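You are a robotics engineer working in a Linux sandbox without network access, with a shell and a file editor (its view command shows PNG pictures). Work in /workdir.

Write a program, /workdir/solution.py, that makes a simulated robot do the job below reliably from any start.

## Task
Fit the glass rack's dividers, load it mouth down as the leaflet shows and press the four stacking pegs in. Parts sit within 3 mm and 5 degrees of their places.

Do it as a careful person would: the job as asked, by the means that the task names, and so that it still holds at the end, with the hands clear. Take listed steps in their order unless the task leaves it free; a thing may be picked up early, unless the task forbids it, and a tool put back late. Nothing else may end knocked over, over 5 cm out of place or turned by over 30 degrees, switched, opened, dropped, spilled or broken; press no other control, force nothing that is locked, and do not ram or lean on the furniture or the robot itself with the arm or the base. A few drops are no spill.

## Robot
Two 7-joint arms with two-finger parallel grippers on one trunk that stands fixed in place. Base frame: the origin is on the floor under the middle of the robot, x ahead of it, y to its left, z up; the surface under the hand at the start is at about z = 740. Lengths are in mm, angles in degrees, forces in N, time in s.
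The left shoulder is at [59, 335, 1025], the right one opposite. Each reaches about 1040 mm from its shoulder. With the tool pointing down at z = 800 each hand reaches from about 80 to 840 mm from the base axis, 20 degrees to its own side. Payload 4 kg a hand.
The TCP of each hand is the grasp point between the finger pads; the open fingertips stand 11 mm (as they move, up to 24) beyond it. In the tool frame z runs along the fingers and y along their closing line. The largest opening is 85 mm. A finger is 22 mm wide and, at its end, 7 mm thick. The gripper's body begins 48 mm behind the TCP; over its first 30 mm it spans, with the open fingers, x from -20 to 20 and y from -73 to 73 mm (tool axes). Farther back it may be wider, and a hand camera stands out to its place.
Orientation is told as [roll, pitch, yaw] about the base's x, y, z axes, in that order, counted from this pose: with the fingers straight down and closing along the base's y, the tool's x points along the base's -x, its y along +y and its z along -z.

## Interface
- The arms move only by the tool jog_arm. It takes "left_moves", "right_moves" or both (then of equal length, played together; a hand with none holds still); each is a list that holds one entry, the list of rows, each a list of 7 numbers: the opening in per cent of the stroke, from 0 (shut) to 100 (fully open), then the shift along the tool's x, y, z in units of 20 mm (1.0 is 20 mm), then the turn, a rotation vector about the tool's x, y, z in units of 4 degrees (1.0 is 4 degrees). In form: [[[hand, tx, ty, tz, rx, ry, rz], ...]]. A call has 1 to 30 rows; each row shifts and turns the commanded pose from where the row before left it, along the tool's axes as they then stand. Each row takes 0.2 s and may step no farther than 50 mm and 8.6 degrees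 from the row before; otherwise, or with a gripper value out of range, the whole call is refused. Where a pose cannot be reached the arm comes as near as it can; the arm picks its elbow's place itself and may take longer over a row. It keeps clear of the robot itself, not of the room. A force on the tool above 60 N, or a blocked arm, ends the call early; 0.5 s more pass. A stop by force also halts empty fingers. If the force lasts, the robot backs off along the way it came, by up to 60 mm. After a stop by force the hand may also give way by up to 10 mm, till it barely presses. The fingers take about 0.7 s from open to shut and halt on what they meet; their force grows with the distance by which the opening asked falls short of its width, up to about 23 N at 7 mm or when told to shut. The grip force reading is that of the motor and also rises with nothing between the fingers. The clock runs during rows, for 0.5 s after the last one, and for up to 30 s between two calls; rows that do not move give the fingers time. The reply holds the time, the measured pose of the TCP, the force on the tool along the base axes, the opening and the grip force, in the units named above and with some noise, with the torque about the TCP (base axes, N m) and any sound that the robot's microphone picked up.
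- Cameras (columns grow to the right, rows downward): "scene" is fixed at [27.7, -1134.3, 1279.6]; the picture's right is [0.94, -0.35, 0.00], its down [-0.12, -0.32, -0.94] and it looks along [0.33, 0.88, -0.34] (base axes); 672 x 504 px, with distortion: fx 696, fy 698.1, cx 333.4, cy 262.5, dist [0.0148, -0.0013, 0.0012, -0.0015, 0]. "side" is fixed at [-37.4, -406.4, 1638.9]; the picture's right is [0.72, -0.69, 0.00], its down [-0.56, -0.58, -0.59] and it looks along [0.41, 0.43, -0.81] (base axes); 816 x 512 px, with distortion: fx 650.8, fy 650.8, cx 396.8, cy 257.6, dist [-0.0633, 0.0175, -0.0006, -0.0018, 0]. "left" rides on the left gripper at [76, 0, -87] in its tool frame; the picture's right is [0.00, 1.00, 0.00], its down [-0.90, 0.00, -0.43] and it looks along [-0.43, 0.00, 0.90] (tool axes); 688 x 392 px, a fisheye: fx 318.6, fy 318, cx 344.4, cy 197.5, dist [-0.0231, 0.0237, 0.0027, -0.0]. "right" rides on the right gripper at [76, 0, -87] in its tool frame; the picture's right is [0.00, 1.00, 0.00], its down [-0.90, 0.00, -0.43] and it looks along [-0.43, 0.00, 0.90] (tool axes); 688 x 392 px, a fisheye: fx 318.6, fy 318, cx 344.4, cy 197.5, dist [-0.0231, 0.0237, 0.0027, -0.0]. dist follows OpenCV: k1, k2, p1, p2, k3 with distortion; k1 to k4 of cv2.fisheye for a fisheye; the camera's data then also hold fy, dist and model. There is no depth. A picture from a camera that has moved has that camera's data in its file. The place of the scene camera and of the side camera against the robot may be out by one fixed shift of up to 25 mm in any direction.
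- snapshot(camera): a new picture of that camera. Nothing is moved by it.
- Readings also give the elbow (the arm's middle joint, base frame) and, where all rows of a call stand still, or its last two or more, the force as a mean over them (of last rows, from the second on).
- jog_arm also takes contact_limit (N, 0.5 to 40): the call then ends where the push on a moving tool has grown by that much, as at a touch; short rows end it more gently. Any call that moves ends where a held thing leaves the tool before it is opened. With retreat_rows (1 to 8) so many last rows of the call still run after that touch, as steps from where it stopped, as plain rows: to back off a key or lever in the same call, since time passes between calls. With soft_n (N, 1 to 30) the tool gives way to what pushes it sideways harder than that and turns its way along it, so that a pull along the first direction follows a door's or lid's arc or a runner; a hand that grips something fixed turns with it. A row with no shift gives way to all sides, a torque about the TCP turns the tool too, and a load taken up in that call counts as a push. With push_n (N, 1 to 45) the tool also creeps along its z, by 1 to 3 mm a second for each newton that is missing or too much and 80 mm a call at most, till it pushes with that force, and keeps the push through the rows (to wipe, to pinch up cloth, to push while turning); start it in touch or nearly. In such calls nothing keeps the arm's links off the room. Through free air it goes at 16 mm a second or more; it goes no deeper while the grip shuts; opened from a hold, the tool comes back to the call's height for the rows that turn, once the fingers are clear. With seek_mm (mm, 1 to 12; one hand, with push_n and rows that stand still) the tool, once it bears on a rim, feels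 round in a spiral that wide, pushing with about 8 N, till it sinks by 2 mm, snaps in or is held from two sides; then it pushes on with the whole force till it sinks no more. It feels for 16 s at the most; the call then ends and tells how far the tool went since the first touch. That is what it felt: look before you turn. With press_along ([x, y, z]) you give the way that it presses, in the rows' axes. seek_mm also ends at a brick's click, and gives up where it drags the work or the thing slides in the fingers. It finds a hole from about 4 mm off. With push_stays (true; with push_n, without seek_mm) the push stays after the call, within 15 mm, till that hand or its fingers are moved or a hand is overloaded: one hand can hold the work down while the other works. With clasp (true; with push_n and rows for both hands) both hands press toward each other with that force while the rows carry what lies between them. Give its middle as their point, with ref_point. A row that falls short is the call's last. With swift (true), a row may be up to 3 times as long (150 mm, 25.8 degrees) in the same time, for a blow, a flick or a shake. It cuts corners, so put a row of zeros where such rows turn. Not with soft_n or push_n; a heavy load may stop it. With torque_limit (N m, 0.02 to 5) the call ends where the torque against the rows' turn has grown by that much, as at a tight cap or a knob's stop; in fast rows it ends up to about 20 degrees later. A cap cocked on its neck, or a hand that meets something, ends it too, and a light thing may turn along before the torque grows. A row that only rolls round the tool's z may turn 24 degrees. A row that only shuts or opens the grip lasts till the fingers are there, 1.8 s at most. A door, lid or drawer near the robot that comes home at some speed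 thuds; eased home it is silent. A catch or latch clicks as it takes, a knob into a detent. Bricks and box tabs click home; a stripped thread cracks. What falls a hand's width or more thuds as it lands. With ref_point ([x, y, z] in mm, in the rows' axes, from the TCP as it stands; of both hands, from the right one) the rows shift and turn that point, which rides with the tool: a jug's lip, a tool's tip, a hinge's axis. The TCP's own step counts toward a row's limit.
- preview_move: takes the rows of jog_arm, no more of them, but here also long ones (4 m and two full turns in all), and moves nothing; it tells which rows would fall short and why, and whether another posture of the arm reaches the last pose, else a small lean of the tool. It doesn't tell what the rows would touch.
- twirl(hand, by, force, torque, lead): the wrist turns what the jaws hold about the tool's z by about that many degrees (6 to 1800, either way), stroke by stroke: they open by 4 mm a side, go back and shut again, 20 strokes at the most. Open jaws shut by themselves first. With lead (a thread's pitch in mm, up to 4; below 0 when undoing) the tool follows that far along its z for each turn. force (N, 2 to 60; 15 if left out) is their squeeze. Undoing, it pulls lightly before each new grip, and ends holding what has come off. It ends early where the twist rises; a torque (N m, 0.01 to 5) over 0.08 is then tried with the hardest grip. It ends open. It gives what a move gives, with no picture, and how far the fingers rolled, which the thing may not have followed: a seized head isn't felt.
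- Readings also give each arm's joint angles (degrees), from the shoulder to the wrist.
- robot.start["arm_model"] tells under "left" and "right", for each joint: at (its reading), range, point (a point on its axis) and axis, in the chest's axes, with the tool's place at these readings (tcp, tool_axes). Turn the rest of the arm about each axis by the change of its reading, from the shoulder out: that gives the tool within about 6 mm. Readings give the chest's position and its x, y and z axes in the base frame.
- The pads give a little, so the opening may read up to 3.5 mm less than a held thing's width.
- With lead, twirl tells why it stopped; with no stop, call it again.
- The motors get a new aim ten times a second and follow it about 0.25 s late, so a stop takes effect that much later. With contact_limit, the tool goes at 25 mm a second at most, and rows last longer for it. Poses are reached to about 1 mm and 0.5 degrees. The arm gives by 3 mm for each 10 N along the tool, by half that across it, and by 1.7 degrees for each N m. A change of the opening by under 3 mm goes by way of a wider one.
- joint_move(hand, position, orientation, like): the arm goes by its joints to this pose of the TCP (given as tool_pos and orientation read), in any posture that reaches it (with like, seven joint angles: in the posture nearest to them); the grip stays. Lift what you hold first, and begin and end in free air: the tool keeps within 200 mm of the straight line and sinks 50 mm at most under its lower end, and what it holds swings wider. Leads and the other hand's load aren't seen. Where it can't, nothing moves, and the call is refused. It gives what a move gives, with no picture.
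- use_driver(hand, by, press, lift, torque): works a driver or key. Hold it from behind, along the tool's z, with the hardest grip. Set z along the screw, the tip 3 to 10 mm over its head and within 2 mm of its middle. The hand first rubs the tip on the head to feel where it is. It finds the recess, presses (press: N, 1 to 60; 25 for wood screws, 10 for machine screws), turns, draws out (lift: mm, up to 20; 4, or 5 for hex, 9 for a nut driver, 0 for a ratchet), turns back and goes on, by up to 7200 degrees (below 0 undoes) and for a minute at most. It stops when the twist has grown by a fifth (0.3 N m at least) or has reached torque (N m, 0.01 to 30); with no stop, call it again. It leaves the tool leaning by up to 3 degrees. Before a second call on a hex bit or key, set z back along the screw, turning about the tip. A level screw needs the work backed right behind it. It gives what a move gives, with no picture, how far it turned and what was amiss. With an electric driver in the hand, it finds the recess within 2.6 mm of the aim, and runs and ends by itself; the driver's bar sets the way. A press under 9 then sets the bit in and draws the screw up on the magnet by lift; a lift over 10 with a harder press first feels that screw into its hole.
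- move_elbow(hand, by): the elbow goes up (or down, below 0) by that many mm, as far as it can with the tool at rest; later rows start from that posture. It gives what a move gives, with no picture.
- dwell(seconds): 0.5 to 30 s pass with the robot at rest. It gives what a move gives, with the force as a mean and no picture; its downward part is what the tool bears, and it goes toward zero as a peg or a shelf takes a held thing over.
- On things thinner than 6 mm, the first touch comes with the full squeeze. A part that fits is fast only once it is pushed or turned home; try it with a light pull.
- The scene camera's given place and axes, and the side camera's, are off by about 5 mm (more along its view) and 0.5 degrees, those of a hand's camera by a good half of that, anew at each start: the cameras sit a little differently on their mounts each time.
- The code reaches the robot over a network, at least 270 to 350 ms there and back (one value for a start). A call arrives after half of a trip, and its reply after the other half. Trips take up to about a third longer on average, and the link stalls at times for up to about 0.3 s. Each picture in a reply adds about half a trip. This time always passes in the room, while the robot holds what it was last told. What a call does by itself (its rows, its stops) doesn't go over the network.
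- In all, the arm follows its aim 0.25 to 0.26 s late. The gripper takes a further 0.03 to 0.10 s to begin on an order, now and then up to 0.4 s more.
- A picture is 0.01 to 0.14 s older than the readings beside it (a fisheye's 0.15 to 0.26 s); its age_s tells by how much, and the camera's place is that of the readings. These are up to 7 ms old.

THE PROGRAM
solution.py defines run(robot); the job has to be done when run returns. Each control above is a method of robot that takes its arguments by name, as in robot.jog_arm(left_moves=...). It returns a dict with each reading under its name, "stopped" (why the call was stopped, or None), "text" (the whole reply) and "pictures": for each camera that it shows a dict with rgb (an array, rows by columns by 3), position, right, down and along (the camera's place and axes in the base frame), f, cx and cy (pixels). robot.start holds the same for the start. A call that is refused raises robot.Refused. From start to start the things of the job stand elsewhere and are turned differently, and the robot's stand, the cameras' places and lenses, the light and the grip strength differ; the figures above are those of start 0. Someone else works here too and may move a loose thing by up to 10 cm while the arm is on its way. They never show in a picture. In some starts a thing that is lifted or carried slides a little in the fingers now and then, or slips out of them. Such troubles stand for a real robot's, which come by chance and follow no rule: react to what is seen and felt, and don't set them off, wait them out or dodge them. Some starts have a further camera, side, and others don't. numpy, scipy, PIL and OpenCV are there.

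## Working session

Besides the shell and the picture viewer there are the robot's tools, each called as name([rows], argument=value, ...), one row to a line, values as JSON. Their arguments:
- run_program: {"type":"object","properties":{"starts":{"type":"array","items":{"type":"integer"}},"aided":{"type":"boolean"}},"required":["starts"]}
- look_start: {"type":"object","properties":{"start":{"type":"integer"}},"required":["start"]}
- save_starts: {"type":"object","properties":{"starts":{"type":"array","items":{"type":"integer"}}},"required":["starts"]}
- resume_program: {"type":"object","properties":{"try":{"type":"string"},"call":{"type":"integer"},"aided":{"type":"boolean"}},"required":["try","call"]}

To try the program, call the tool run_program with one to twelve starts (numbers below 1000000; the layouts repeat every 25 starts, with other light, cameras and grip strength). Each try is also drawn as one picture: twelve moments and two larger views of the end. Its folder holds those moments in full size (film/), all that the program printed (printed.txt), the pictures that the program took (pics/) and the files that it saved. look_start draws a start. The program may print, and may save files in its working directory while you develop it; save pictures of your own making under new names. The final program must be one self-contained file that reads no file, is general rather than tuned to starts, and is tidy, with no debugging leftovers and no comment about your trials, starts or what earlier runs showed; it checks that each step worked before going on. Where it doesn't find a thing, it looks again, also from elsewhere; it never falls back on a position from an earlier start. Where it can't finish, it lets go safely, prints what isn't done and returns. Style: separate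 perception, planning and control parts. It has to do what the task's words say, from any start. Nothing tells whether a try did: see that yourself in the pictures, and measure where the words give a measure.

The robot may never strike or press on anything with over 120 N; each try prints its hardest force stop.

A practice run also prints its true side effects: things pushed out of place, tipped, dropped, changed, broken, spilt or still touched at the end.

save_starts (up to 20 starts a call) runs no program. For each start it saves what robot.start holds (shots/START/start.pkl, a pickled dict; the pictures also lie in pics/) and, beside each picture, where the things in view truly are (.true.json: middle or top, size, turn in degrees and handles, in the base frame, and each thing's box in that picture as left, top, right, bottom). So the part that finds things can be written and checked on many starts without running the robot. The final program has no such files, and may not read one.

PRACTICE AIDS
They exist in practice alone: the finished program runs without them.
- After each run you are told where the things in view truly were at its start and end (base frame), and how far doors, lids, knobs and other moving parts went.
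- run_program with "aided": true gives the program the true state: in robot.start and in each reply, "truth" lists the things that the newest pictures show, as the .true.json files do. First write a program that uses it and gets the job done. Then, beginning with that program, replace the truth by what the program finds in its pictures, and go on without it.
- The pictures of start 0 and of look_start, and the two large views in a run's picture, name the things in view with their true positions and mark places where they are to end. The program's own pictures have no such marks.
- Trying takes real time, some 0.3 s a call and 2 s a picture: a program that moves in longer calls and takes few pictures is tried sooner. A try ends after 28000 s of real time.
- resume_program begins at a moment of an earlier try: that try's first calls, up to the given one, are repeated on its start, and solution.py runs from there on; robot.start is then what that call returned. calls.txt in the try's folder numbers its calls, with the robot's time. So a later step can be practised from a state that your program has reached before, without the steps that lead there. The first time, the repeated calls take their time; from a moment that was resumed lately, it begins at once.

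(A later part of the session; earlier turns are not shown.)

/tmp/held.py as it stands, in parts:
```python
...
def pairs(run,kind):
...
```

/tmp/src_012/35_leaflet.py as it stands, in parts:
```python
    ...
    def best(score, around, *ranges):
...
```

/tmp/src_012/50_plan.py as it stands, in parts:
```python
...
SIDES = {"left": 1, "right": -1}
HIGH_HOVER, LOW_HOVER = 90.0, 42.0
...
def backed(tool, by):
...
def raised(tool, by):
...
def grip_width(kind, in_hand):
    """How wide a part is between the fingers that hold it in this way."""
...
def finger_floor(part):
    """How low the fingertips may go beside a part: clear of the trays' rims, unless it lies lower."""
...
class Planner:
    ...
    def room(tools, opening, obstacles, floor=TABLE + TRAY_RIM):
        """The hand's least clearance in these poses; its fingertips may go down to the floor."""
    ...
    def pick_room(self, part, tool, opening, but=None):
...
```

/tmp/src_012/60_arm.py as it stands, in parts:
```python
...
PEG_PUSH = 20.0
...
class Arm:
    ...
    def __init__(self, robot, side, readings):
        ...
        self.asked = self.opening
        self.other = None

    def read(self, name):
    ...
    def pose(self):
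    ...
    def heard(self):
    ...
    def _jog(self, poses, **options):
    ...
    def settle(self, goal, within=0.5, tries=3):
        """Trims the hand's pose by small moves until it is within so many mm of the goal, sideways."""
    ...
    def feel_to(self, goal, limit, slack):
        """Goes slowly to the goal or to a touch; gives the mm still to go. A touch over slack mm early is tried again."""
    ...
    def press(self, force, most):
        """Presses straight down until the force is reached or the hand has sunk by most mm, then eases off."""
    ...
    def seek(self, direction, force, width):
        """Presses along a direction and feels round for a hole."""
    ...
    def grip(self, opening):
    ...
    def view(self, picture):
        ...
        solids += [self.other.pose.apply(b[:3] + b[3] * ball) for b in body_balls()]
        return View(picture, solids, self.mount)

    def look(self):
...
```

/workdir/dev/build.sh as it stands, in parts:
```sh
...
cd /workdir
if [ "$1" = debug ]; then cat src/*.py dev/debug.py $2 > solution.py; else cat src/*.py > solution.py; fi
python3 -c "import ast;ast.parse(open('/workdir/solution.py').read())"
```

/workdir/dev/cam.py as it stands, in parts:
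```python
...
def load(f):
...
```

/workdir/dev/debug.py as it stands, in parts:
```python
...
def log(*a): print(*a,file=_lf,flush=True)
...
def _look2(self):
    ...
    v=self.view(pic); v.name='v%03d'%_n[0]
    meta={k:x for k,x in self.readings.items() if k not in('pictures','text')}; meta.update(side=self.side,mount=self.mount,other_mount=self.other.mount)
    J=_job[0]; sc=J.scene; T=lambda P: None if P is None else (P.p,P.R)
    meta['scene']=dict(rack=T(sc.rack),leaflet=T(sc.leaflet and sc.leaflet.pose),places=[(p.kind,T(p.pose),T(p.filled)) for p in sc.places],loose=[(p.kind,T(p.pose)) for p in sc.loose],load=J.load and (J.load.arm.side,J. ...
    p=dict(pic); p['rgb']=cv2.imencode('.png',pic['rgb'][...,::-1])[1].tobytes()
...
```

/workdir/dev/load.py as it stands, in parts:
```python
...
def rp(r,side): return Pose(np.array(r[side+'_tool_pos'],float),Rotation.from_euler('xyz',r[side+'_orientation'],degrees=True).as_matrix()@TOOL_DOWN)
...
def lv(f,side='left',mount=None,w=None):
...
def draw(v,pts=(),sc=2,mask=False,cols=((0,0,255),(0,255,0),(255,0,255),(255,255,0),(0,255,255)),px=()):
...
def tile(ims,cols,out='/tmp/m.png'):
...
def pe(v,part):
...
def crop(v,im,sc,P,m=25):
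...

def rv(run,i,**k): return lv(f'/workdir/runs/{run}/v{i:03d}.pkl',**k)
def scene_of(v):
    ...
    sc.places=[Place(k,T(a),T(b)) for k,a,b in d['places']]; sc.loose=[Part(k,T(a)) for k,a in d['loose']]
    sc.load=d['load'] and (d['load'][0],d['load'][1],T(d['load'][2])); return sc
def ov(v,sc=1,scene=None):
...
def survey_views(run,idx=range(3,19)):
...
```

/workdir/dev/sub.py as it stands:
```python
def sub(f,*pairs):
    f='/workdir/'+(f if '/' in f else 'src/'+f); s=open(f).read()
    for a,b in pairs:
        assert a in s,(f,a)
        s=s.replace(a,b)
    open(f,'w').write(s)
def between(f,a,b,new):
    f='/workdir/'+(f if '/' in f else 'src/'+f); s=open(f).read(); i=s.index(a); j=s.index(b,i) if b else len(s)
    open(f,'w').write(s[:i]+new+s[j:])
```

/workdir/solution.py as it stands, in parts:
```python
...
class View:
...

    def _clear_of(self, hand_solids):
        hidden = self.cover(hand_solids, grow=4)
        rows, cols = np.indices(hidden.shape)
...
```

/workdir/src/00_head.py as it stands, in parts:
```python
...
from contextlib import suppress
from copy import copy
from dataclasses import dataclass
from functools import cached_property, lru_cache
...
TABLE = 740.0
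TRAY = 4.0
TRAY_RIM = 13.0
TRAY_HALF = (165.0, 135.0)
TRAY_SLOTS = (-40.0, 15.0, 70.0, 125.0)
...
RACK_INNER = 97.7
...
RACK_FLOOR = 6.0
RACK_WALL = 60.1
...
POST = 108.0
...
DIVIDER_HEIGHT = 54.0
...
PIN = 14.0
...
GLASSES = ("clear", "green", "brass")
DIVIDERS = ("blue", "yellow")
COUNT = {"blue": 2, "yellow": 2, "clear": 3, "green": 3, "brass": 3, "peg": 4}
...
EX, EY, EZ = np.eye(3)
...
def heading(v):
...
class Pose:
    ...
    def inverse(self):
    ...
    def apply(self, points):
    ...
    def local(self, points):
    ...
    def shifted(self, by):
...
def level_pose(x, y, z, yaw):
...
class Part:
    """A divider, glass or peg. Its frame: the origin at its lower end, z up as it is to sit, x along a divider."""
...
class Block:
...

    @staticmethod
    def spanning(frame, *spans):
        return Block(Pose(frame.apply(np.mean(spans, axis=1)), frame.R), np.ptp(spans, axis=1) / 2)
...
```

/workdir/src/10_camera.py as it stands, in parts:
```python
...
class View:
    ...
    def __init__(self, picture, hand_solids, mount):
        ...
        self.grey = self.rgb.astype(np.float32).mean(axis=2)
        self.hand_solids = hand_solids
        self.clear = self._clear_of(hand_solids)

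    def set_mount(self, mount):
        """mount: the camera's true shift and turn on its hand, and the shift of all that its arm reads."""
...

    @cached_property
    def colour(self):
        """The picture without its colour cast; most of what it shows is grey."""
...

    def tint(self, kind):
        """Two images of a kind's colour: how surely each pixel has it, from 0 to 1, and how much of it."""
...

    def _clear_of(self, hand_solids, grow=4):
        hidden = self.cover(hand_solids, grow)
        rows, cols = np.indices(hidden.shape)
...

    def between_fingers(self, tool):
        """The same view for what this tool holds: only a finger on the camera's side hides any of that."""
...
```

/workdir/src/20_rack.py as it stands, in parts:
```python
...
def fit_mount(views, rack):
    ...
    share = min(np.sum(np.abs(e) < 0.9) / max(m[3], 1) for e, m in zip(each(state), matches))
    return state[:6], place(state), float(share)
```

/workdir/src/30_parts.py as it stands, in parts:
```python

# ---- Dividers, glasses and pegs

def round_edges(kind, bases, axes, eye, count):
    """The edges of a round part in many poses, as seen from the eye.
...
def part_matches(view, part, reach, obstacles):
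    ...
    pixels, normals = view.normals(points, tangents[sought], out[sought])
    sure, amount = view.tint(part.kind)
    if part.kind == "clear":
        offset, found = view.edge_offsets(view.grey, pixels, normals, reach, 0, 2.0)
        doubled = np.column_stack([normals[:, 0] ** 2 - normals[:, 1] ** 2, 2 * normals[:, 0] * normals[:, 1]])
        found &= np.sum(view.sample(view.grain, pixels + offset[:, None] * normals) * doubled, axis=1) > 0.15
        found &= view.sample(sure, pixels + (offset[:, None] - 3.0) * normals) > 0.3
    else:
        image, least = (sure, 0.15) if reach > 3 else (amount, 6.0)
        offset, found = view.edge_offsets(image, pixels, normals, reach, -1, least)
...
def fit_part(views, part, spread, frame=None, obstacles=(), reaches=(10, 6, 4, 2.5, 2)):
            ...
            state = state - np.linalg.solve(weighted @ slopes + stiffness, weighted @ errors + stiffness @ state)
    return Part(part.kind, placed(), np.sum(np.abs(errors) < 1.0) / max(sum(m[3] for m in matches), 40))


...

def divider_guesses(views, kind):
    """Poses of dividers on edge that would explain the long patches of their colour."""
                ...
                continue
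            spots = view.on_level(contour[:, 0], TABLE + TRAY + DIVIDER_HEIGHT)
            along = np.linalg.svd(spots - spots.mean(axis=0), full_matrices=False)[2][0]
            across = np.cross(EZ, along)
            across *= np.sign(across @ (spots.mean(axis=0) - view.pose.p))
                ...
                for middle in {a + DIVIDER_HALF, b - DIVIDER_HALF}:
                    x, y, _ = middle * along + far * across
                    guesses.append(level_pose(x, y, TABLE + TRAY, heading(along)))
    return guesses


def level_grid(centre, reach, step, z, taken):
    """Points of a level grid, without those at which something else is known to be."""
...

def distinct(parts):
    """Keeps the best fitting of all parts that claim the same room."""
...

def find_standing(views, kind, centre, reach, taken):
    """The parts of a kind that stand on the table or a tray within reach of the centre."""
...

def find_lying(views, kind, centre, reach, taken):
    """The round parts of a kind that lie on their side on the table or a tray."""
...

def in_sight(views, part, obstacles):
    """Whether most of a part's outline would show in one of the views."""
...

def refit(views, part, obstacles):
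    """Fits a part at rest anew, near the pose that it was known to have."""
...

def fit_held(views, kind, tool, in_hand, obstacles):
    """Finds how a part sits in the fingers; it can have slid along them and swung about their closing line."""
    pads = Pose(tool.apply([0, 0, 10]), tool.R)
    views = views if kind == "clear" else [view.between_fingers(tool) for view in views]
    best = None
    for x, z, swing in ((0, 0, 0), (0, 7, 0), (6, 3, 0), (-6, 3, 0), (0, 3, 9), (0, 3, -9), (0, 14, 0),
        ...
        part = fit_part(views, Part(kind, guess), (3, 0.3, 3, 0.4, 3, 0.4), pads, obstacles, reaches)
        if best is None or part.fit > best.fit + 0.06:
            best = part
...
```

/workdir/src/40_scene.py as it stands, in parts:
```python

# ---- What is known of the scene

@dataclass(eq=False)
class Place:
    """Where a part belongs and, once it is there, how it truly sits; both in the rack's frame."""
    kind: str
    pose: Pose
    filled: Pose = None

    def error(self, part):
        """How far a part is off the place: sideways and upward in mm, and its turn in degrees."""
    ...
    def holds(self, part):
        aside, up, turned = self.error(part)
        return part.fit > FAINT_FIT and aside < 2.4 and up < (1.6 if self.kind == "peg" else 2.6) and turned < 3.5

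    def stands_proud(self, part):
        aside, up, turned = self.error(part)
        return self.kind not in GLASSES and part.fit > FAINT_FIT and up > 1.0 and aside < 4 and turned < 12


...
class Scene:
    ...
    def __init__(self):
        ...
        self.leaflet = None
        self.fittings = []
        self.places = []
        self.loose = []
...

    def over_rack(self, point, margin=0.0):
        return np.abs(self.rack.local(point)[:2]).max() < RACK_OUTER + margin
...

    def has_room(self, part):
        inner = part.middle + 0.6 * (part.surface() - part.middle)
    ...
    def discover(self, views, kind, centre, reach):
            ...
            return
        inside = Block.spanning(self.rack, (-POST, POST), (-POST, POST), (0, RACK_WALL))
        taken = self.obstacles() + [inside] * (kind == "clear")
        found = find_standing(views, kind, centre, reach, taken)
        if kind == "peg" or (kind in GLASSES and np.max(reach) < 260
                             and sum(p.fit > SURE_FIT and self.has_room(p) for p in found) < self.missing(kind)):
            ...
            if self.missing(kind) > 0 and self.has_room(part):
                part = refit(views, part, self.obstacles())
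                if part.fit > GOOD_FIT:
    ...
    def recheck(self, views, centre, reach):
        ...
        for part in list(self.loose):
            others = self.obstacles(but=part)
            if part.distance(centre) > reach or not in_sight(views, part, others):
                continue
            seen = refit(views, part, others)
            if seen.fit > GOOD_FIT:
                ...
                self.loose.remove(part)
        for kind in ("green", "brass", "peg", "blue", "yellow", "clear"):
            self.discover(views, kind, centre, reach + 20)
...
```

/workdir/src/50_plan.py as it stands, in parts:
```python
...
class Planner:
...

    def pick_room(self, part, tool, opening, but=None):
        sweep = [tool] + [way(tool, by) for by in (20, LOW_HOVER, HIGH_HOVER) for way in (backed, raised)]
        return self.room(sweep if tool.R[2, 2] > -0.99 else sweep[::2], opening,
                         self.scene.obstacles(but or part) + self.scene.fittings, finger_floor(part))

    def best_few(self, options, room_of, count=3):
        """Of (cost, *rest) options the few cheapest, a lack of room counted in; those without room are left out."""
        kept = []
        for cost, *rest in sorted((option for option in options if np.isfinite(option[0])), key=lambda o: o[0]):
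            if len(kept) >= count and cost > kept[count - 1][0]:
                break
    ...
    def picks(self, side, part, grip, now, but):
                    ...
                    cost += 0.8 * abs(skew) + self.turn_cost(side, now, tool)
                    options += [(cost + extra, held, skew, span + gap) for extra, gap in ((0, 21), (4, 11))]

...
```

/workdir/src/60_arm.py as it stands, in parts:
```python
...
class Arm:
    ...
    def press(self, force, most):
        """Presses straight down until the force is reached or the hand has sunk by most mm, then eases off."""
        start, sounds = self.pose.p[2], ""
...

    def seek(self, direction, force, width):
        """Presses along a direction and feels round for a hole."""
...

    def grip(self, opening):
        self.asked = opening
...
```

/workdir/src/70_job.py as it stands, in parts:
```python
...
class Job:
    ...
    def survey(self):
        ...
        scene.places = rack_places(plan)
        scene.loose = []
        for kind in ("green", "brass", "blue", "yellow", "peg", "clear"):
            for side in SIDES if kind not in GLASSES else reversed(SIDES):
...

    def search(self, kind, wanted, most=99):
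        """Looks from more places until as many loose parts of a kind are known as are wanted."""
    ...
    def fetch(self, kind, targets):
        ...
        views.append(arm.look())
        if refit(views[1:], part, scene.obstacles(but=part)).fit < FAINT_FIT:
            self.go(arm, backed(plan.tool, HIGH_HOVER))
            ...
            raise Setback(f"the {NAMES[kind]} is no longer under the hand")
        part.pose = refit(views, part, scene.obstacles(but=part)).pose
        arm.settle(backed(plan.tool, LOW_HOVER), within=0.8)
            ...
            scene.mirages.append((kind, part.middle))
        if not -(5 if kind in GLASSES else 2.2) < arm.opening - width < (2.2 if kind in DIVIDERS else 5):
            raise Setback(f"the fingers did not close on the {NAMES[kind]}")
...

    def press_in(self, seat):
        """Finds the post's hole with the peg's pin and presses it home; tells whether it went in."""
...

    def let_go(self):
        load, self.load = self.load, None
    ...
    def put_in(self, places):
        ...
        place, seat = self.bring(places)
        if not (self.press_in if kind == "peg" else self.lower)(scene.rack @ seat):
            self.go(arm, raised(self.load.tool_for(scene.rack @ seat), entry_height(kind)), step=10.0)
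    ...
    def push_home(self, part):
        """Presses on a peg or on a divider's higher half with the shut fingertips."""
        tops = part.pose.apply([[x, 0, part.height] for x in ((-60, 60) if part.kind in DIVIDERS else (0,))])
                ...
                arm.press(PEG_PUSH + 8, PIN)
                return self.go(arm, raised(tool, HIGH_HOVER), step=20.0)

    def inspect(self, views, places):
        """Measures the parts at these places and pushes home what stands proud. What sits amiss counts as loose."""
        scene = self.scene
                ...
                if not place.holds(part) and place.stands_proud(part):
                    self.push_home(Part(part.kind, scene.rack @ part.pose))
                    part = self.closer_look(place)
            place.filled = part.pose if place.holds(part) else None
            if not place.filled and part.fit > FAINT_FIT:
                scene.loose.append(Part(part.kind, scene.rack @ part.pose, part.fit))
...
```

```bash
cd /workdir; cat > /tmp/e.py <<'E'
exec(open('/workdir/dev/sub.py').read())
between('10_camera.py','    def between_fingers','    @staticmethod\n    def sample','')
sub('10_camera.py',("        self.hand_solids = hand_solids\n",""),("hand_solids, grow=4):\n        hidden = self.cover(hand_solids, grow)","hand_solids):\n        hidden = self.cover(hand_solids, grow=4)"))
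sub('00_head.py',("from copy import copy\n",""))
sub('30_parts.py',("""    views = views if kind == "clear" else [view.between_fingers(tool) for view in views]
""",""),("part.fit > best.fit + 0.06","part.fit > 1.25 * best.fit + 0.02"))
E
python3 /tmp/e.py; cat > /tmp/c.py <<'E'
exec(open('/tmp/held.py').read())
for kind in ('peg','clear','green','brass','blue','yellow'):
    F=[]
    for s in (50,51,53,54,55,56,57,58,59,60,61):
        run='012_start%d'%s
        for (i,j),l,z in pairs(run,kind):
            vs=[rv(run,i),rv(run,j)]; sc=scene_of(vs[0]); side,k,ih=sc.load
            h=fit_held(vs,k,vs[0].tool,ih,sc.obstacles())
            old=np.array(re.search(r'\[(.*?)\]',l)[1].split(),float); of=float(l.split('fit')[1][:5]); F.append((of,h.fit))
            if np.linalg.norm(old-h.pose.p)>1 or h.fit<.4: print(kind,s,i,'prior',ih.p.round(1),'old',old,of,'new',h.pose.p.round(1),(h.axis*100).round(),'%.2f'%h.fit)
    print(kind,len(F),np.percentile(F,(0,10,50),axis=0).T.tolist())
E
python3 /tmp/c.py | cut -c1-200
```

```text
peg 58 108 prior [ 1.  -0.1 49.3] old [-0.  0. 53.] 0.53 new [ 0.8  0.1 47.7] [   3.    0. -100.] 0.45
peg 61 191 prior [-0.7 -0.  49.9] old [-2.3  0.1 49.3] 0.16 new [-2.3  0.1 49.3] [   1.   -0. -100.] 0.16
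peg 44 [[0.16, 0.47, 0.595], [0.16279069767441862, 0.46689024390243905, 0.5941176470588235]]
clear 60 54 prior [ 0.5 -0.2 77.6] old [-0.1 -0.6 72.4] 0.72 new [ 0.6 -0.6 77.7] [  -1.    1. -100.] 0.54
clear 32 [[0.55, 0.581, 0.67], [0.4634146341463415, 0.4868033550792172, 0.5687714846947127]]
green 30 [[0.73, 0.759, 0.82], [0.7293233082706767, 0.7580264936469315, 0.8172541743970316]]
brass 31 [[0.47, 0.51, 0.64], [0.47368421052631576, 0.5147058823529411, 0.6382978723404256]]
blue 23 [[0.65, 0.706, 0.83], [0.6542056074766355, 0.7073543015726179, 0.8283582089552238]]
yellow 24 [[0.71, 0.786, 0.89], [0.7142857142857143, 0.7831768388106417, 0.8872108843537415]]
```

```bash
cd /workdir; cat > /tmp/c.py <<'E'
exec(open('/workdir/dev/load.py').read())
for s in (50,57,60):
  for side in ('left','right'):
    out=[]
    for i in range(1,75):
        v=rv('012_start%d'%s,i)
        if v.r['side']!=side: continue
        w=(v.rgb.astype(float)+1e-6)[200,300]/(v.colour[200,300]+1e-6)
        out.append('%d'%round(1000*(w[1]-.55*w[0]-.45*w[2])))
    print(s,side,' '.join(out))
E
python3 /tmp/c.py
```

```text
50 left 7 5 5 7 2 3 2 8 2 2 2 3 3 7 6 3 3 1 1 6 5 5 5 2 2 6 6 5 7 2 2 2 4 6 6 2
50 right 7 11 13 15 12 11 10 8 10 16 16 17 17 16 16 16 16 10 12 16 15 19 8 9 12 12 8 8 13 14 9 9 17 16 10 9 13 13
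57 left 31 31 31 33 28 29 29 31 28 30 29 29 30 34 33 29 29 31 29 28 31 31 32 31 30 29 32 32 33 33 33 33 32 32 33 32
57 right 42 42 42 44 39 40 40 42 40 45 44 45 45 44 46 47 45 46 42 43 44 44 44 44 45 44 43 43 46 45 43 43 41 42 43 43 43 43
60 left 47 48 50 51 44 46 44 45 42 46 44 45 45 48 49 43 43 45 44 48 48 48 48 47 47 49 50 52 51 50 50 49 50 49
60 right 35 37 35 37 32 33 33 36 32 37 38 37 36 38 37 38 38 36 35 37 37 36 38 37 35 36 39 38 37 37 37 37 33 33 34 33 36 36 35 34
```

```bash
cd /workdir; cat > /tmp/e.py <<'E'
exec(open('/workdir/dev/sub.py').read())
sub('10_camera.py',("""        self.clear = self._clear_of(hand_solids)
""","""        self.clear = self._clear_of(hand_solids)
        self.cast = self._colour_cast()
"""))
between('10_camera.py','    @cached_property\n    def colour','    def tint','''    def _colour_cast(self):
        """The camera's colour cast as this picture shows it; most of what it shows is grey."""
        plain = self.rgb[(self.clear > 0) & (self.rgb.min(axis=2) > 30) & (self.rgb.max(axis=2) < 245)][::7]
        plain = np.vstack([plain[np.ptp(plain, axis=1) < 0.3 * plain.max(axis=1)], np.ones(3)])
        return np.median(plain / plain.mean(axis=1, keepdims=True), axis=0)

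    @cached_property
    def colour(self):
        return (self.rgb / self.cast).astype(np.float32)

''')
sub('60_arm.py',("""        self.other = None
""","""        self.casts = []
        self.other = None
"""),
("""        return View(picture, solids, self.mount)
""","""        view = View(picture, solids, self.mount)
        self.casts.append(view.cast)
        view.cast = np.median(self.casts, axis=0)
        return view
"""))
sub('dev/debug.py',("other_mount=self.other.mount)","other_mount=self.other.mount,cast=v.cast)"),
 ("loose=[(p.kind,T(p.pose)) for p in sc.loose],","loose=[(p.kind,T(p.pose)) for p in sc.loose],fittings=[(T(b.pose),b.half) for b in sc.fittings],stands=list(sc.stands),"))
sub('dev/load.py',("def rv(run,i,**k): return lv(f'/workdir/runs/{run}/v{i:03d}.pkl',**k)","""_casts={}
def rv(run,i,**k):
    v=lv(f'/workdir/runs/{run}/v{i:03d}.pkl',**k)
    if 'cast' in v.r: v.cast=v.r['cast']; return v
    if run not in _casts:
        V=[lv(f'/workdir/runs/{run}/v{j:03d}.pkl') for j in range(1,25) if os.path.exists(f'/workdir/runs/{run}/v{j:03d}.pkl')]
        _casts[run]={s:np.median([w.cast for w in V if w.r['side']==s],axis=0) for s in SIDES}
    v.cast=_casts[run][v.r['side']]; return v"""),
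("    sc.load=d['load']","    sc.fittings=[Block(T(a),h) for a,h in d.get('fittings',[])]; sc.stands=d.get('stands',[])\n    sc.load=d['load']"))
E
python3 /tmp/e.py; cat > /tmp/c.py <<'E'
exec(open('/tmp/held.py').read())
for kind in ('clear',):
    F=[]
    for s in (50,51,53,54,55,56,57,58,59,60,61):
        run='012_start%d'%s
        for (i,j),l,z in pairs(run,kind):
            vs=[rv(run,i),rv(run,j)]; sc=scene_of(vs[0]); side,k,ih=sc.load
            h=fit_held(vs,k,vs[0].tool,ih,sc.obstacles())
            old=np.array(re.search(r'\[(.*?)\]',l)[1].split(),float); of=float(l.split('fit')[1][:5]); F.append((of,h.fit))
            if np.linalg.norm(old-h.pose.p)>1 or h.fit<.4: print(kind,s,i,'prior',ih.p.round(1),'old',old,of,'new',h.pose.p.round(1),(h.axis*100).round(),'%.2f'%h.fit)
    print(kind,len(F),np.percentile(F,(0,10,50),axis=0).T.round(2).tolist())
ims=[]
for run,i in (('012_start60',54),('012_start60',55),('012_start50',51),('012_start50',52)):
    v=rv(run,i); sc=scene_of(v)
    T=v.tool if sc.load[0]==v.r['side'] else rp(v.r,sc.load[0]).shifted(v.r['other_mount'][6:]); p=Part('clear',T@sc.load[2])
    sure=v.tint('clear')[0]; m=part_matches(v,p,2.5,sc.obstacles())
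    u=v.project(p.surface()); s=min(8,int(480/(np.ptp(u,axis=0).max()+20)))
    v.rgb=v.rgb.copy(); v.rgb[...,0]=v.rgb[...,0]*(1-.4*sure)+100*sure
    ims.append(crop(v,draw(v,[pe(v,p)],sc=s,px=[m[1]]),s,p.surface(),10))
tile(ims,4)
E
python3 /tmp/c.py | cut -c1-200
```

```text
clear 60 54 prior [ 0.5 -0.2 77.6] old [-0.1 -0.6 72.4] 0.72 new [ 0.4 -0.6 77.7] [  -0.    1. -100.] 0.61
clear 32 [[0.55, 0.58, 0.67], [0.47, 0.51, 0.6]]Traceback (most recent call last):
  File "/tmp/c.py", line 15, in <module>
    T=v.tool if sc.load[0]==v.r['side'] else rp(v.r,sc.load[0]).shifted(v.r['other_mount'][6:]); p=Part('clear',T@sc.load[2])
                ~~~~~~~^^^
TypeError: 'NoneType' object is not subscriptable
```

View /tmp/m.png

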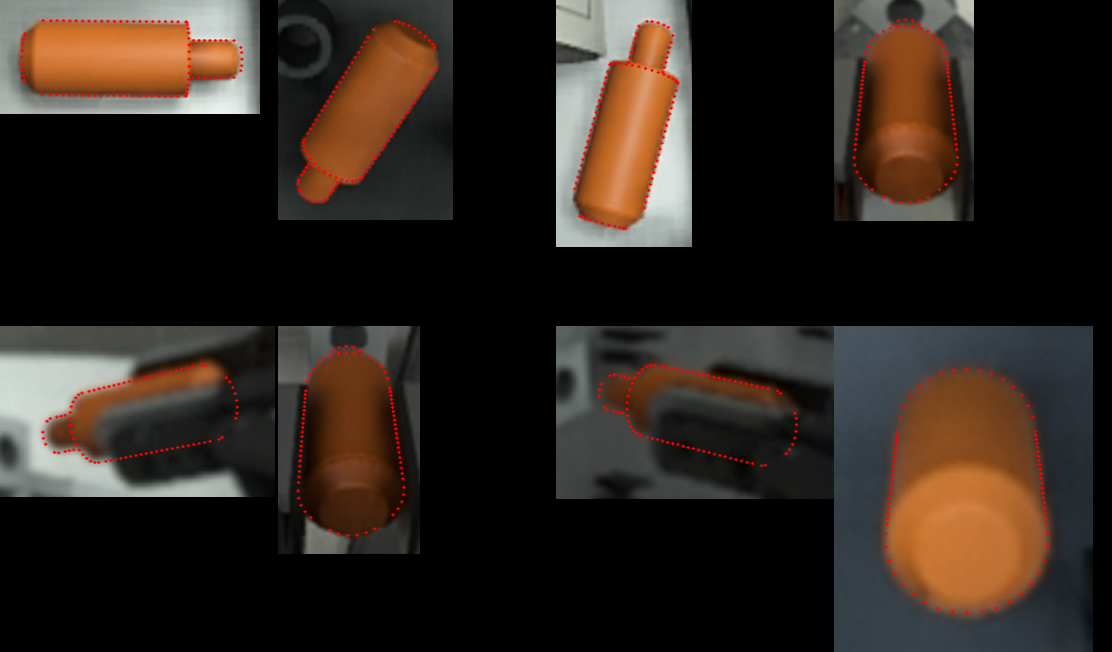

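```bash
cd /workdir; cat > /tmp/e.py <<'E'
exec(open('/workdir/dev/sub.py').read())
sub('30_parts.py',("""        found &= view.sample(sure, pixels + (offset[:, None] - 3.0) * normals) > 0.3
    else:
""","""    else:
        sure, amount = view.tint(part.kind)
"""),("""    sure, amount = view.tint(part.kind)
    if part.kind == "clear":""","""    if part.kind == "clear":"""))
E
python3 /tmp/e.py; cat > /tmp/c.py <<'E'
exec(open('/workdir/dev/load.py').read())
def share(v,p,obs):
    P=p.middle+0.7*(p.surface()-p.middle); P=P[np.sum((P-p.middle)*(v.pose.p-p.middle),axis=1)>0]; k=v.sees(P,obs)
    return v.sample(v.tint('clear')[0],v.project(P[k])).mean() if k.sum()>10 and np.linalg.norm(p.middle-v.pose.p)<480 else None
R={k:[] for k in ('loose','seated','held','gone','emptycell','random')}; rng=np.random.default_rng(0)
for s in (50,51,53,55,56,57,58,59,61):
    run='012_start%d'%s; first=[p for p in scene_of(rv(run,20)).loose if p.kind=='clear']
    for i in list(range(19,110,2)):
        v=rv(run,i); sc=scene_of(v); obs=[o for o in sc.obstacles()]
        for p in sc.loose:
            if p.kind=='clear': R['loose'].append(share(v,p,sc.obstacles(but=p)))
        for pl in sc.places:
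            if pl.kind=='clear' and pl.filled: R['seated'].append(share(v,Part('clear',sc.rack@pl.filled),sc.obstacles(but=pl)))
            elif pl.kind in GLASSES and not pl.filled and not sc.load: R['emptycell'].append(share(v,Part('clear',sc.rack@pl.pose),obs))
        if sc.load and sc.load[1]=='clear':
            T=v.tool if sc.load[0]==v.r['side'] else rp(v.r,sc.load[0]).shifted(v.r['other_mount'][6:]); R['held'].append(share(v,Part('clear',T@sc.load[2]),obs))
        if i>62:
            for p in first: R['gone'].append(share(v,p,obs))
        for _ in range(3):
            p=Part('clear',level_pose(rng.uniform(300,800),rng.uniform(-550,550),TABLE,0))
            if sc.has_room(p): R['random'].append(share(v,p,obs))
for k,x in R.items():
    x=[a for a in x if a is not None]; print(k,len(x),np.percentile(x,(0,2,10,50,90,98,100)))
E
python3 /tmp/c.py | cut -c1-200
```

```text
loose 145 [0.61 0.94 0.97 1.   1.   1.   1.  ]
seated 467 [0.35 0.41 0.82 0.98 1.   1.   1.  ]
held 26 [0.52 0.6  0.76 0.99 1.   1.   1.  ]
gone 268 [0.   0.   0.   0.   0.17 0.26 0.3 ]
emptycell 710 [0.   0.   0.   0.11 0.33 0.37 0.51]
random 235 [0.   0.   0.   0.05 0.25 0.46 0.99]
```

```bash
cd /workdir; cat > /tmp/e.py <<'E'
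exec(open('/workdir/dev/sub.py').read())
sub('20_rack.py',("""

# ---- Dividers""" if False else """    return state[:6], place(state), float(share)
""",'''    return state[:6], place(state), float(share)


# ---- The trays

def find_tray(views, guesses):
    """Lays a tray's outline on the step from its dark rim to the table, near one of the guesses."""
    shares = np.linspace(-0.9, 0.9, 15)
    out = np.repeat([EX, -EX, EY, -EY], len(shares), axis=0)
    outline = (out + np.tile(shares, 4)[:, None] * np.cross(EZ, out)) * [*TRAY_HALF, 0]
    greys = [np.log(view.grey + 12) for view in views]
    for step, reach in ((5.0, 9), (1.0, 4)):
        steps = step * np.arange(-reach, reach + 1)
        trials = [guess @ level_pose(x, y, 0, yaw) for guess in guesses
                  for x, y, yaw in itertools.product(steps, steps, step * np.linspace(-0.8, 0.8, 5))]
        points = np.array([trial.apply(outline) for trial in trials])
        away = np.array([out @ trial.R.T for trial in trials])
        scores = np.zeros(len(trials))
        for view, grey in zip(views, greys):
            edge = points + TRAY_RIM * EZ * (np.sum((view.pose.p - points) * away, axis=2, keepdims=True) < 0)
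            inner, outer = (view.project(edge + side * (1 + step / 2) * away) for side in (-1, 1))
            rise = np.tanh((view.sample(grey, outer) - view.sample(grey, inner)) / 0.7)
            scores += np.sum(rise * view.sample(view.clear, inner) * view.sample(view.clear, outer), axis=1)
        guesses = [trials[scores.argmax()]]
    return guesses[0]
'''))
sub('30_parts.py',
("""    return Part(part.kind, placed(), np.sum(np.abs(errors) < 1.0) / max(sum(m[3] for m in matches), 40))
""",'''    part = Part(part.kind, placed(), np.sum(np.abs(errors) < 1.0) / max(sum(m[3] for m in matches), 40))
    if part.kind == "clear":
        part.fit *= np.clip((veil_share(views, part, obstacles) - 0.3) / 0.3, 0, 1)
    return part


def veil_share(views, part, obstacles):
    """How much of a clear glass's body shows its tint; faint edges alone are found on a bare table too."""
    points = part.middle + 0.7 * (part.surface() - part.middle)
    tints = [view.sample(view.tint("clear")[0], view.project(points))[view.sees(points, obstacles)] for view in views]
    return sum(map(np.sum, tints)) / max(sum(map(len, tints)), 10)
'''),
("""def divider_guesses(views, kind):""","""def divider_guesses(views, kind, floor):"""),
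("""            spots = view.on_level(contour[:, 0], TABLE + TRAY + DIVIDER_HEIGHT)
""","""            spots = view.on_level(contour[:, 0], TABLE + TRAY + DIVIDER_HEIGHT)
            spots = view.on_level(contour[:, 0], floor(spots.mean(axis=0)) + DIVIDER_HEIGHT)
"""),
("""                    x, y, _ = middle * along + far * across
                    guesses.append(level_pose(x, y, TABLE + TRAY, heading(along)))
""","""                    foot = middle * along + far * across
                    guesses.append(level_pose(*foot[:2], floor(foot), heading(along)))
"""))
between('30_parts.py','def level_grid','def distinct','''def level_grid(centre, reach, step, floor, height, taken):
    """Points of a grid at a height over the floor, without those at which something else is known to be."""
    points = box_corners(*(np.arange(c - r, c + r + 0.1, step) for c, r in zip(centre, np.broadcast_to(reach, 2))), (0,))
    points[:, 2] = floor(points) + height
    for obstacle in taken:
        points = points[obstacle.distance(points) > 5]
    return points


''')
between('30_parts.py','def find_standing','def in_sight','''def find_standing(views, kind, centre, reach, floor, taken):
    """The parts of a kind that stand within reach of the centre; floor gives the height under any point."""
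    if kind in DIVIDERS:
        guesses, spread = divider_guesses(views, kind, floor), (20, 20, 0.7, 1, 0.3, 5)
    else:
        middles = level_grid(centre, reach, 3.0 if kind == "peg" else 4.0, floor, height_of(kind) / 2, taken)
        guesses, spread = round_guesses(views, kind, middles, EZ[None], 8), (10, 10, 0.5, 0, 0, 0)
    reaches = (5, 3, 2, 2) if kind == "clear" else (8, 5, 4, 2.5, 2)
    return distinct(fit_part(views, Part(kind, pose), spread, Pose(pose.p, pose.R), reaches=reaches) for pose in guesses)


def find_lying(views, kind, centre, reach, floor, taken):
    """The round parts of a kind that lie on their side."""
    middles = level_grid(centre, reach, 3.0 if kind == "peg" else 5.0, floor, radius_of(kind, height_of(kind) / 2), taken)
    guesses = round_guesses(views, kind, middles, circle(24), 6)
    return distinct(fit_part(views, Part(kind, pose), (10, 10, 1, 3, 3, 10), reaches=(8, 5, 4, 2.5, 2)) for pose in guesses)


''')
sub('40_scene.py',
("""        self.fittings = []
""","""        self.trays = []
        self.fittings = []
"""),
("""    def over_rack(self""",'''    def floor(self, points):
        """The height of the table, or of the tray or the rack's floor on it, under these points."""
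        height = np.full(np.shape(points)[:-1], TABLE)
        for pose, half, thickness in [(tray, TRAY_HALF, TRAY) for tray in self.trays] + [(self.rack, RACK_INNER, RACK_FLOOR)]:
            height = np.where(np.all(np.abs(pose.local(points)[..., :2]) < half, axis=-1), TABLE + thickness, height)
        return height

    def find_trays(self, views):
        """Finds the trays round the dividers and the glasses that are known; the blue dividers tell the way round."""
        feet = {kind: [part.pose.p for part in self.loose if part.kind == kind] for kind in COUNT}
        self.trays, self.fittings = [], []
        if feet["blue"] and feet["yellow"]:
            blue, yellow = (np.mean(feet[kind], axis=0) for kind in DIVIDERS)
            row = level_pose(*(blue + yellow)[:2] / 2, TABLE, heading(blue - yellow))
            self.trays.append(find_tray(views, [row @ level_pose(-np.mean(TRAY_SLOTS), 0, 0, 0)]))
            self.fittings += tray_blocks(self.trays[-1], fitted=True)
        if feet["green"] and feet["brass"]:
            x, y, _ = np.median(feet["green"] + feet["brass"], axis=0)
            yaw = self.trays[0].yaw if self.trays else 0
            self.trays.append(find_tray(views, [level_pose(x, y, TABLE, yaw + more) for more in (0, 90)]))
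            self.fittings += tray_blocks(self.trays[-1], fitted=False)

    def over_rack(self'''),
("""        inside = Block.spanning(self.rack, (-POST, POST), (-POST, POST), (0, RACK_WALL))
        taken = self.obstacles() + [inside] * (kind == "clear")
        found = find_standing(views, kind, centre, reach, taken)
""","""        taken = self.obstacles()
        found = find_standing(views, kind, centre, reach, self.floor, taken)
"""),
("find_lying(views, kind, centre, reach, taken)","find_lying(views, kind, centre, reach, self.floor, taken)"))
between('70_job.py','''        scene.loose = []
        for kind in ("green"''','    def search(self','''        for kinds in (("green", "brass", "blue", "yellow"), SEARCH_ORDER):
            scene.find_trays([view for side in SIDES for view in views[side][:1] + views[side][-3:]])
            scene.loose = []
            for kind, side in itertools.product(kinds, SIDES):
                centre = (560, scene.rack.p[1] + SIDES[side] * 290)
                scene.discover(views[side][:1] + views[side][-3:], kind, centre, (360, 330))
        for kind in COUNT:
            self.search(kind, COUNT[kind], 4)
        return True

''')
sub('40_scene.py',("""for kind in ("green", "brass", "peg", "blue", "yellow", "clear"):""","for kind in SEARCH_ORDER:"),
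("""# ---- What is known of the scene
""","""# ---- What is known of the scene

SEARCH_ORDER = ("green", "brass", "blue", "yellow", "peg", "clear")

"""))
E
python3 /tmp/e.py; cat > /tmp/sv.py <<'E'
exec(open('/workdir/dev/load.py').read())
def survey(run):
    vs,old=survey_views(run); views={s:[v for v in vs if v.r['side']==s] for s in SIDES}
    scene=Scene(); scene.rack=old.rack; scene.leaflet=old.leaflet; scene.places=old.places
    for kinds in (("green", "brass", "blue", "yellow"), SEARCH_ORDER):
        scene.find_trays([view for side in SIDES for view in views[side][:1] + views[side][-3:]])
        scene.loose = []
        for kind, side in itertools.product(kinds, SIDES):
            centre = (560, scene.rack.p[1] + SIDES[side] * 290)
            scene.discover(views[side][:1] + views[side][-3:], kind, centre, (360, 330))
    return scene,views,old
if __name__=='__main__':
  for s in sys.argv[1:]:
    t=time.time(); sc,views,old=survey('012_start'+s)
    D=[p for p in sc.loose if p.kind in DIVIDERS]; G=[p for p in sc.loose if p.kind in GLASSES]
    print(s,'%.0fs'%(time.time()-t),len(sc.loose),'div',sc.trays[0].local([p.pose.p for p in D]).mean(0).round(1),'gl',sc.trays[1].local([p.pose.p for p in G]).mean(0).round(1),'yaw %.1f %.1f'%(sc.trays[0].yaw,sc.trays[1].yaw),
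      'clear',[round(float(p.fit),2) for p in G if p.kind=='clear'],'peg',[(round(float(p.fit),2),round(float(p.surface()[:,2].min()-sc.floor(p.middle)),1)) for p in sc.loose if p.kind=='peg'])
    pickle.dump(sc,open('/tmp/sc%s.pkl'%s,'wb'))
E
python3 /tmp/sv.py 50 51 53 54 55 56 57 58 59 60 61
```

```text
50 11s 17 div [42.4 -1.2  5.7] gl [1.1 0.  4.9] yaw 0.1 0.1 clear [0.8, 0.74, 0.59] peg [(0.84, 0.4), (0.9, 0.8), (0.66, -0.5), (0.71, 0.5)]
51 12s 17 div [42.2 -0.9  5.2] gl [0.1 0.1 4.6] yaw -1.1 -0.7 clear [0.75, 0.71, 0.65] peg [(0.95, -0.1), (0.93, -0.0), (0.91, 0.4), (0.93, 0.3)]
53 12s 17 div [42.4 -1.   4.9] gl [0.1 0.1 4.9] yaw -2.2 -2.2 clear [0.71, 0.65, 0.61] peg [(0.89, 0.0), (0.99, 0.4), (0.77, -0.3), (0.66, -0.3)]
54 10s 17 div [42.4 -0.2  5.4] gl [-0.9  1.   4.9] yaw -0.1 0.3 clear [0.72, 0.74, 0.57] peg [(0.9, 0.8), (0.95, -4.0), (0.49, -0.2), (0.81, 0.7)]
55 9s 17 div [42.5 -0.3  5.2] gl [0.  1.  5.1] yaw -1.2 -1.2 clear [0.69, 0.61, 0.54] peg [(0.78, 0.3), (0.77, 0.2), (0.65, 0.3), (0.6, 0.5)]
56 10s 17 div [42.4 -1.1  5.5] gl [ 0.1 -0.   4.7] yaw -0.2 0.2 clear [0.75, 0.71, 0.59] peg [(0.95, -0.0), (0.79, -0.1), (0.61, 0.5), (0.51, -0.4)]
57 10s 17 div [41.8  0.3  5.1] gl [-1.   0.7  4.7] yaw -0.3 0.1 clear [0.71, 0.63, 0.55] peg [(0.94, 0.7), (0.9, 0.3), (0.87, -0.0), (0.83, -0.2)]
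58 11s 17 div [41.6 -1.2  5.2] gl [-1.   0.7  4.6] yaw 0.0 -0.4 clear [0.6, 0.56, 0.53] peg [(0.96, 0.9), (0.99, 0.7), (0.81, 0.4), (0.79, -0.5)]
59 9s 17 div [41.6 -0.   4.7] gl [-1.1  1.2  4.8] yaw 0.1 0.1 clear [0.74, 0.7, 0.64] peg [(0.92, -0.0), (0.83, -0.1), (0.65, -0.4), (0.64, -0.5)]
60 10s 17 div [42.3 -0.3  5.2] gl [0.  0.1 4.7] yaw -0.5 -0.5 clear [0.74, 0.67, 0.53] peg [(0.95, -0.2), (0.85, -0.0), (0.94, 0.5), (0.82, 0.8)]
61 9s 17 div [41.6  0.1  5.1] gl [-1.1  1.1  4.9] yaw -1.0 -0.6 clear [0.68, 0.68, 0.62] peg [(0.97, -0.1), (0.93, -0.1), (0.97, 0.5), (0.67, 0.6)]
```

```bash
cd /workdir; cat > /tmp/c.py <<'E'
exec(open('/tmp/sv.py').read().split("if __name__")[0])
ims=[]
for s in ('54','56'):
    sc=pickle.load(open('/tmp/sc%s.pkl'%s,'rb')); vs,_=survey_views('012_start'+s)
    for p in sc.loose:
        if p.kind=='peg' and (p.fit<.55 or p.surface()[:,2].min()-sc.floor(p.middle)<-2):
            print(s,p.middle,p.tilt,p.fit,sc.trays[0].local(p.middle))
            for v in [vs[i] for i in (0,5,6,7)]:
                u=v.project(p.middle)
                if 10<u[0]<670 and 10<u[1]<380: ims.append(crop(v,draw(v,[pe(v,p)[::2]],sc=4),4,p.surface(),18))
tile(ims,5)
E
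python3 /tmp/c.py
```

```text
54 [760.56 201.71 745.83] 91.02239303631268 0.946236559139785 [206.04   6.68   5.83]
54 [386.92  17.29 767.26] 1.2074182697257333e-06 0.48677248677248675 [-167.27 -178.4    27.26]
56 [358.5  123.46 767.07] 2.091309789151873e-06 0.50920245398773 [-145.56 -222.86   27.07]
```

View /tmp/m.png

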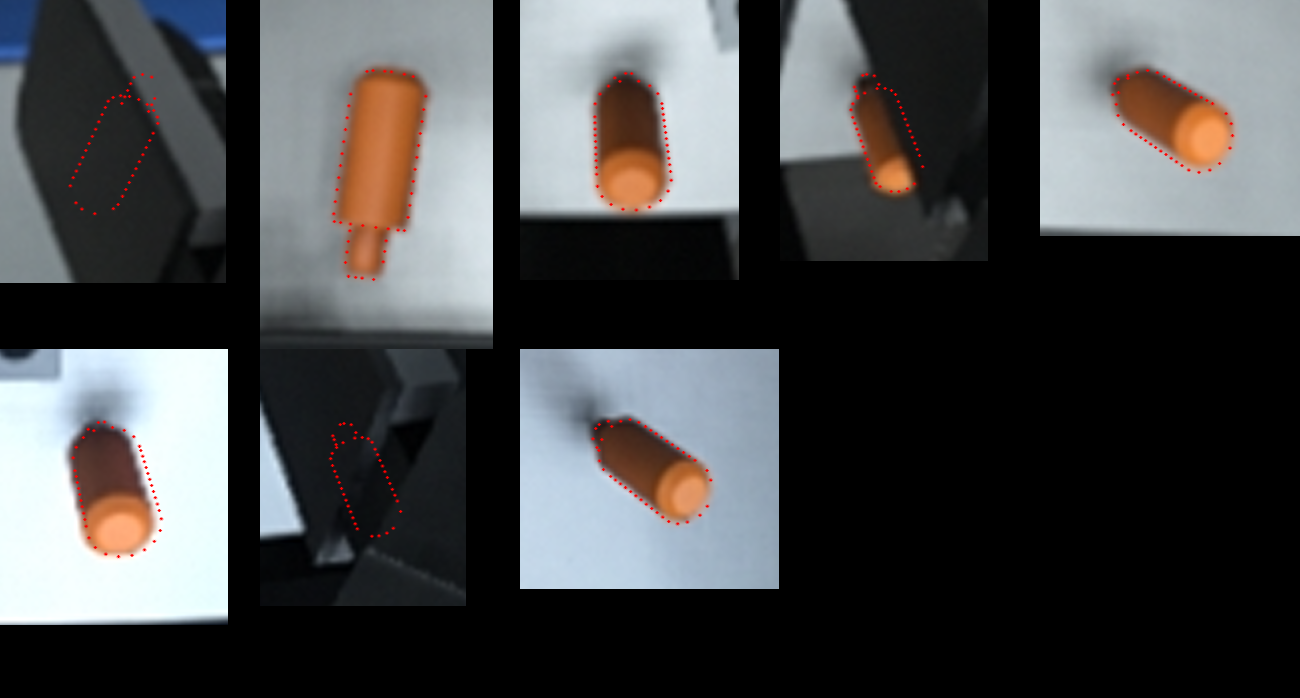

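```bash
cd /workdir; cat > /tmp/e.py <<'E'
exec(open('/workdir/dev/sub.py').read())
between('30_parts.py','def refit(','def fit_held','''def refit(views, part, floor, obstacles):
    """Fits a part at rest anew, near the pose that it was known to have; what is on the floor stays on it."""
    gap = part.surface()[:, 2].min() - floor(part.middle)
    frame = Pose(part.middle, part.pose.R if part.kind in DIVIDERS and part.tilt < 5 else np.eye(3))
    if abs(gap) > 2.5:
        spread = (4, 4, 1.5 * len(views), 3, 3, 3)
    else:
        part = Part(part.kind, part.pose.shifted(-gap * EZ))
        spread = (4, 4, 0.4, *((2, 2, 4) if part.tilt >= 5 else (0.7, 0.2, 2) if part.kind in DIVIDERS else (0, 0, 0)))
    fits = [fit_part(views, part, spread, frame, obstacles, (4, 2.5, 2))]
    if fits[0].fit < SURE_FIT:
        fits.append(fit_part(views, part, spread, frame, obstacles, (10, 7, 4, 2.5, 2)))
    return max(fits, key=lambda p: p.fit)


''')
sub('40_scene.py',("refit(views, part, self.obstacles())","self.refit(views, part)"),("seen = refit(views, part, others)","seen = self.refit(views, part)"),
("""            others = self.obstacles(but=part)
            if part.distance(centre) > reach or not in_sight(views, part, others):""","""            if part.distance(centre) > reach or not in_sight(views, part, self.obstacles(but=part)):"""),
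("""    def has_room(""","""    def refit(self, views, part):
        return refit(views, part, self.floor, self.obstacles(but=part))

    def has_room("""),
("""    filled: Pose = None
""","""    filled: Pose = None
    pressed: bool = False
"""),
("""        return part.fit > FAINT_FIT and aside < 2.4 and up < (1.6 if self.kind == "peg" else 2.6) and turned < 3.5
""","""        if self.kind == "peg":
            return self.pressed and part.fit > FAINT_FIT and aside < 3 and up < 4.5 and turned < 6
        return part.fit > FAINT_FIT and aside < 2.4 and up < 2.6 and turned < 3.5
"""),
("""        return self.kind not in GLASSES and part.fit > FAINT_FIT and up > 1.0 and aside < 4 and turned < 12
""","""        return self.kind not in GLASSES and part.fit > FAINT_FIT and (up > 1 or self.kind == "peg") and aside < 4 and turned < 12
"""))
sub('70_job.py',("refit(views[1:], part, scene.obstacles(but=part))","scene.refit(views[1:], part)"),("refit(views, part, scene.obstacles(but=part))","scene.refit(views, part)"),
("""        if not -(5 if kind in GLASSES else 2.2) < arm.opening - width < (2.2 if kind in DIVIDERS else 5):""",
"""        if not (abs(arm.opening - width) < 5 if kind in GLASSES else -2.4 < arm.opening - width < 1.3):"""))
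between('70_job.py','    def press_in(','    def let_go','''    def press_in(self, place, seat):
        """Presses a peg home, feeling round for the hole if it meets the rim; tells whether it went in."""
        arm, tool = self.load.arm, self.load.tool_for(seat)

        def proud():
            self.check_hold()
            return arm.pose.p[2] - tool.p[2]

        self.go(arm, raised(tool, PIN + 4))
        arm.settle(raised(tool, PIN + 4))
        arm.feel_to(raised(tool, PIN - 6), 4.0, 8.0)
        sounds = arm.press(PEG_PUSH, proud() + 4)
        if "snap" not in sounds and proud() > 7:
            sounds += arm.seek(12.0, 4.0)
            sounds += arm.press(PEG_PUSH, proud() + 4)
        place.pressed = "snap" in sounds
        return place.pressed or proud() < 7

''')
sub('70_job.py',("""        if not (self.press_in if kind == "peg" else self.lower)(scene.rack @ seat):""","""        if not (self.press_in(place, scene.rack @ seat) if kind == "peg" else self.lower(scene.rack @ seat)):"""),
("""                    self.push_home(Part(part.kind, scene.rack @ part.pose))
                    part = self.closer_look(place)
            place.filled = part.pose if place.holds(part) else None
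""","""                    place.pressed |= self.push_home(Part(part.kind, scene.rack @ part.pose))
                    part = self.closer_look(place)
            stuck = place.kind == "peg" and place.stands_proud(part)
            place.filled = part.pose if place.holds(part) or stuck else None
"""),
("""                return self.go(arm, raised(tool, HIGH_HOVER), step=20.0)
""","""                self.go(arm, raised(tool, HIGH_HOVER), step=20.0)
                return True
        return False
"""),
('''divider's higher half with the shut fingertips."""''','''divider's higher half with the shut fingertips; tells whether it could."""'''))
between('60_arm.py','    def seek(','    def grip(','''    def seek(self, force, width):
        """Presses down and feels round for a hole; gives what was heard."""
        self._jog([self.aim] * 3, push_n=force, seek_mm=width, press_along=(-EZ @ self.aim.R).tolist())
        return self.heard

''')
sub('60_arm.py',("then eases off.","then eases off; gives what was heard."))
sub('50_plan.py',
("""    def pick_room(self, part, tool, opening, but=None):
        sweep = [tool] + [way(tool, by) for by in (20, LOW_HOVER, HIGH_HOVER) for way in (backed, raised)]
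        return self.room(sweep if tool.R[2, 2] > -0.99 else sweep[::2], opening,
                         self.scene.obstacles(but or part) + self.scene.fittings, finger_floor(part))
""",'''    def pick_room(self, part, tool, opening, but=None):
        """The least clearance while the hand comes down on a part, closes on it and lifts it."""
        obstacles, floor = self.scene.obstacles(but or part) + self.scene.fittings, finger_floor(part)
        width = grip_width(part.kind, tool.inverse() @ part.pose)
        least = self.room([backed(tool, by) for by in (0, 20, LOW_HOVER, HIGH_HOVER)], opening, obstacles, floor)
        for closing, lifts in (((opening + width) / 2, (0,)), (width, (0, 20, LOW_HOVER, HIGH_HOVER))):
            if least > 0:
                least = min(least, self.room([raised(tool, by) for by in lifts], closing, obstacles, floor - 0.5))
        return least
'''),
("for extra, gap in ((0, 21), (4, 11))]","for extra, gap in ((0, 21), (4, 11), (12, 6))]"))
E
python3 /tmp/e.py; cat /tmp/p.py; python3 /tmp/sv.py 50 51 53 54 55 56 57 58 59 60 61 | cut -d' ' -f1,3,20- | cut -c1-150 | sed 's/.*peg/peg/' | head -4
```

```text
exec(open('/workdir/dev/load.py').read())
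# plan every peg of every layout offline, with the glasses seated
for s in [int(a) for a in sys.argv[1:]]:
    run=f'010_start{s}'; st=pickle.load(open(f'shots/{s%25}/start.pkl','rb'))
    for i in range(18,60):
        S=scene_of(rv(run,i))
        if len(S.loose)>=17 or (i>30 and len(S.loose)>12): break
    S.fittings=tray_fittings([p for p in S.loose if p.kind in DIVIDERS]); S.stands=[p.pose.p for p in S.loose if p.kind in GLASSES]
    S.loose=[p for p in S.loose if p.kind=='peg']
    for pl in S.places:
        if pl.kind!='peg': pl.filled=pl.pose
    P=Planner(S,st); hands={sd:Pose(np.array([445,450*SIDES[sd],1030.]),TOOL_DOWN) for sd in SIDES}
    T=[S.rack@pl.pose for pl in S.places if pl.kind=='peg']
    print('==',s,'rack',S.rack.p[:2],'leaflet',S.leaflet.pose.p[:2],len(S.fittings))
    for part in S.loose:
        t=time.time(); F=P.fetches(part,T,hands); t1=time.time()-t
        if not F:
            so=P.stopovers(part,T,hands); F=P.fetches(part,so,hands); print('   relay',len(so),'axis',part.axis,'%.1f'%(time.time()-t),end='')
            if not F: print('  ',part.middle.round(),round(part.tilt),'NONE'); continue
        f=F[0]; t=time.time(); r1=P.route(f.side,hands[f.side],backed(f.tool,90),f.opening); r2=P.route(f.side,f.tool,raised(f.end,30),f.opening,Part('peg',f.grip.inverse()).surface(),(),part)
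        print('  ',part.middle.round(),round(part.tilt),f.side,'c%.0f o%.0f sk%d'%(f.cost,f.opening,f.skew),hand_angles(f.side,f.tool.R).round(),hand_angles(f.side,f.end.R).round(),r1 and len(r1),r2 and len(r2),'%.1f %.1f'%(t1,time.time()-t))
peg [(0.83, 0.1), (0.89, 0.2), (0.63, -0.1), (0.69, 0.2)]
peg [(0.94, -0.0), (0.93, -0.0), (0.87, 0.1), (0.93, 0.1)]
peg [(0.9, 0.0), (0.98, 0.2), (0.76, -0.1), (0.65, -0.1)]
peg [(0.9, 0.4), (0.72, -0.1), (0.5, -0.1), (0.79, 0.2)]
```

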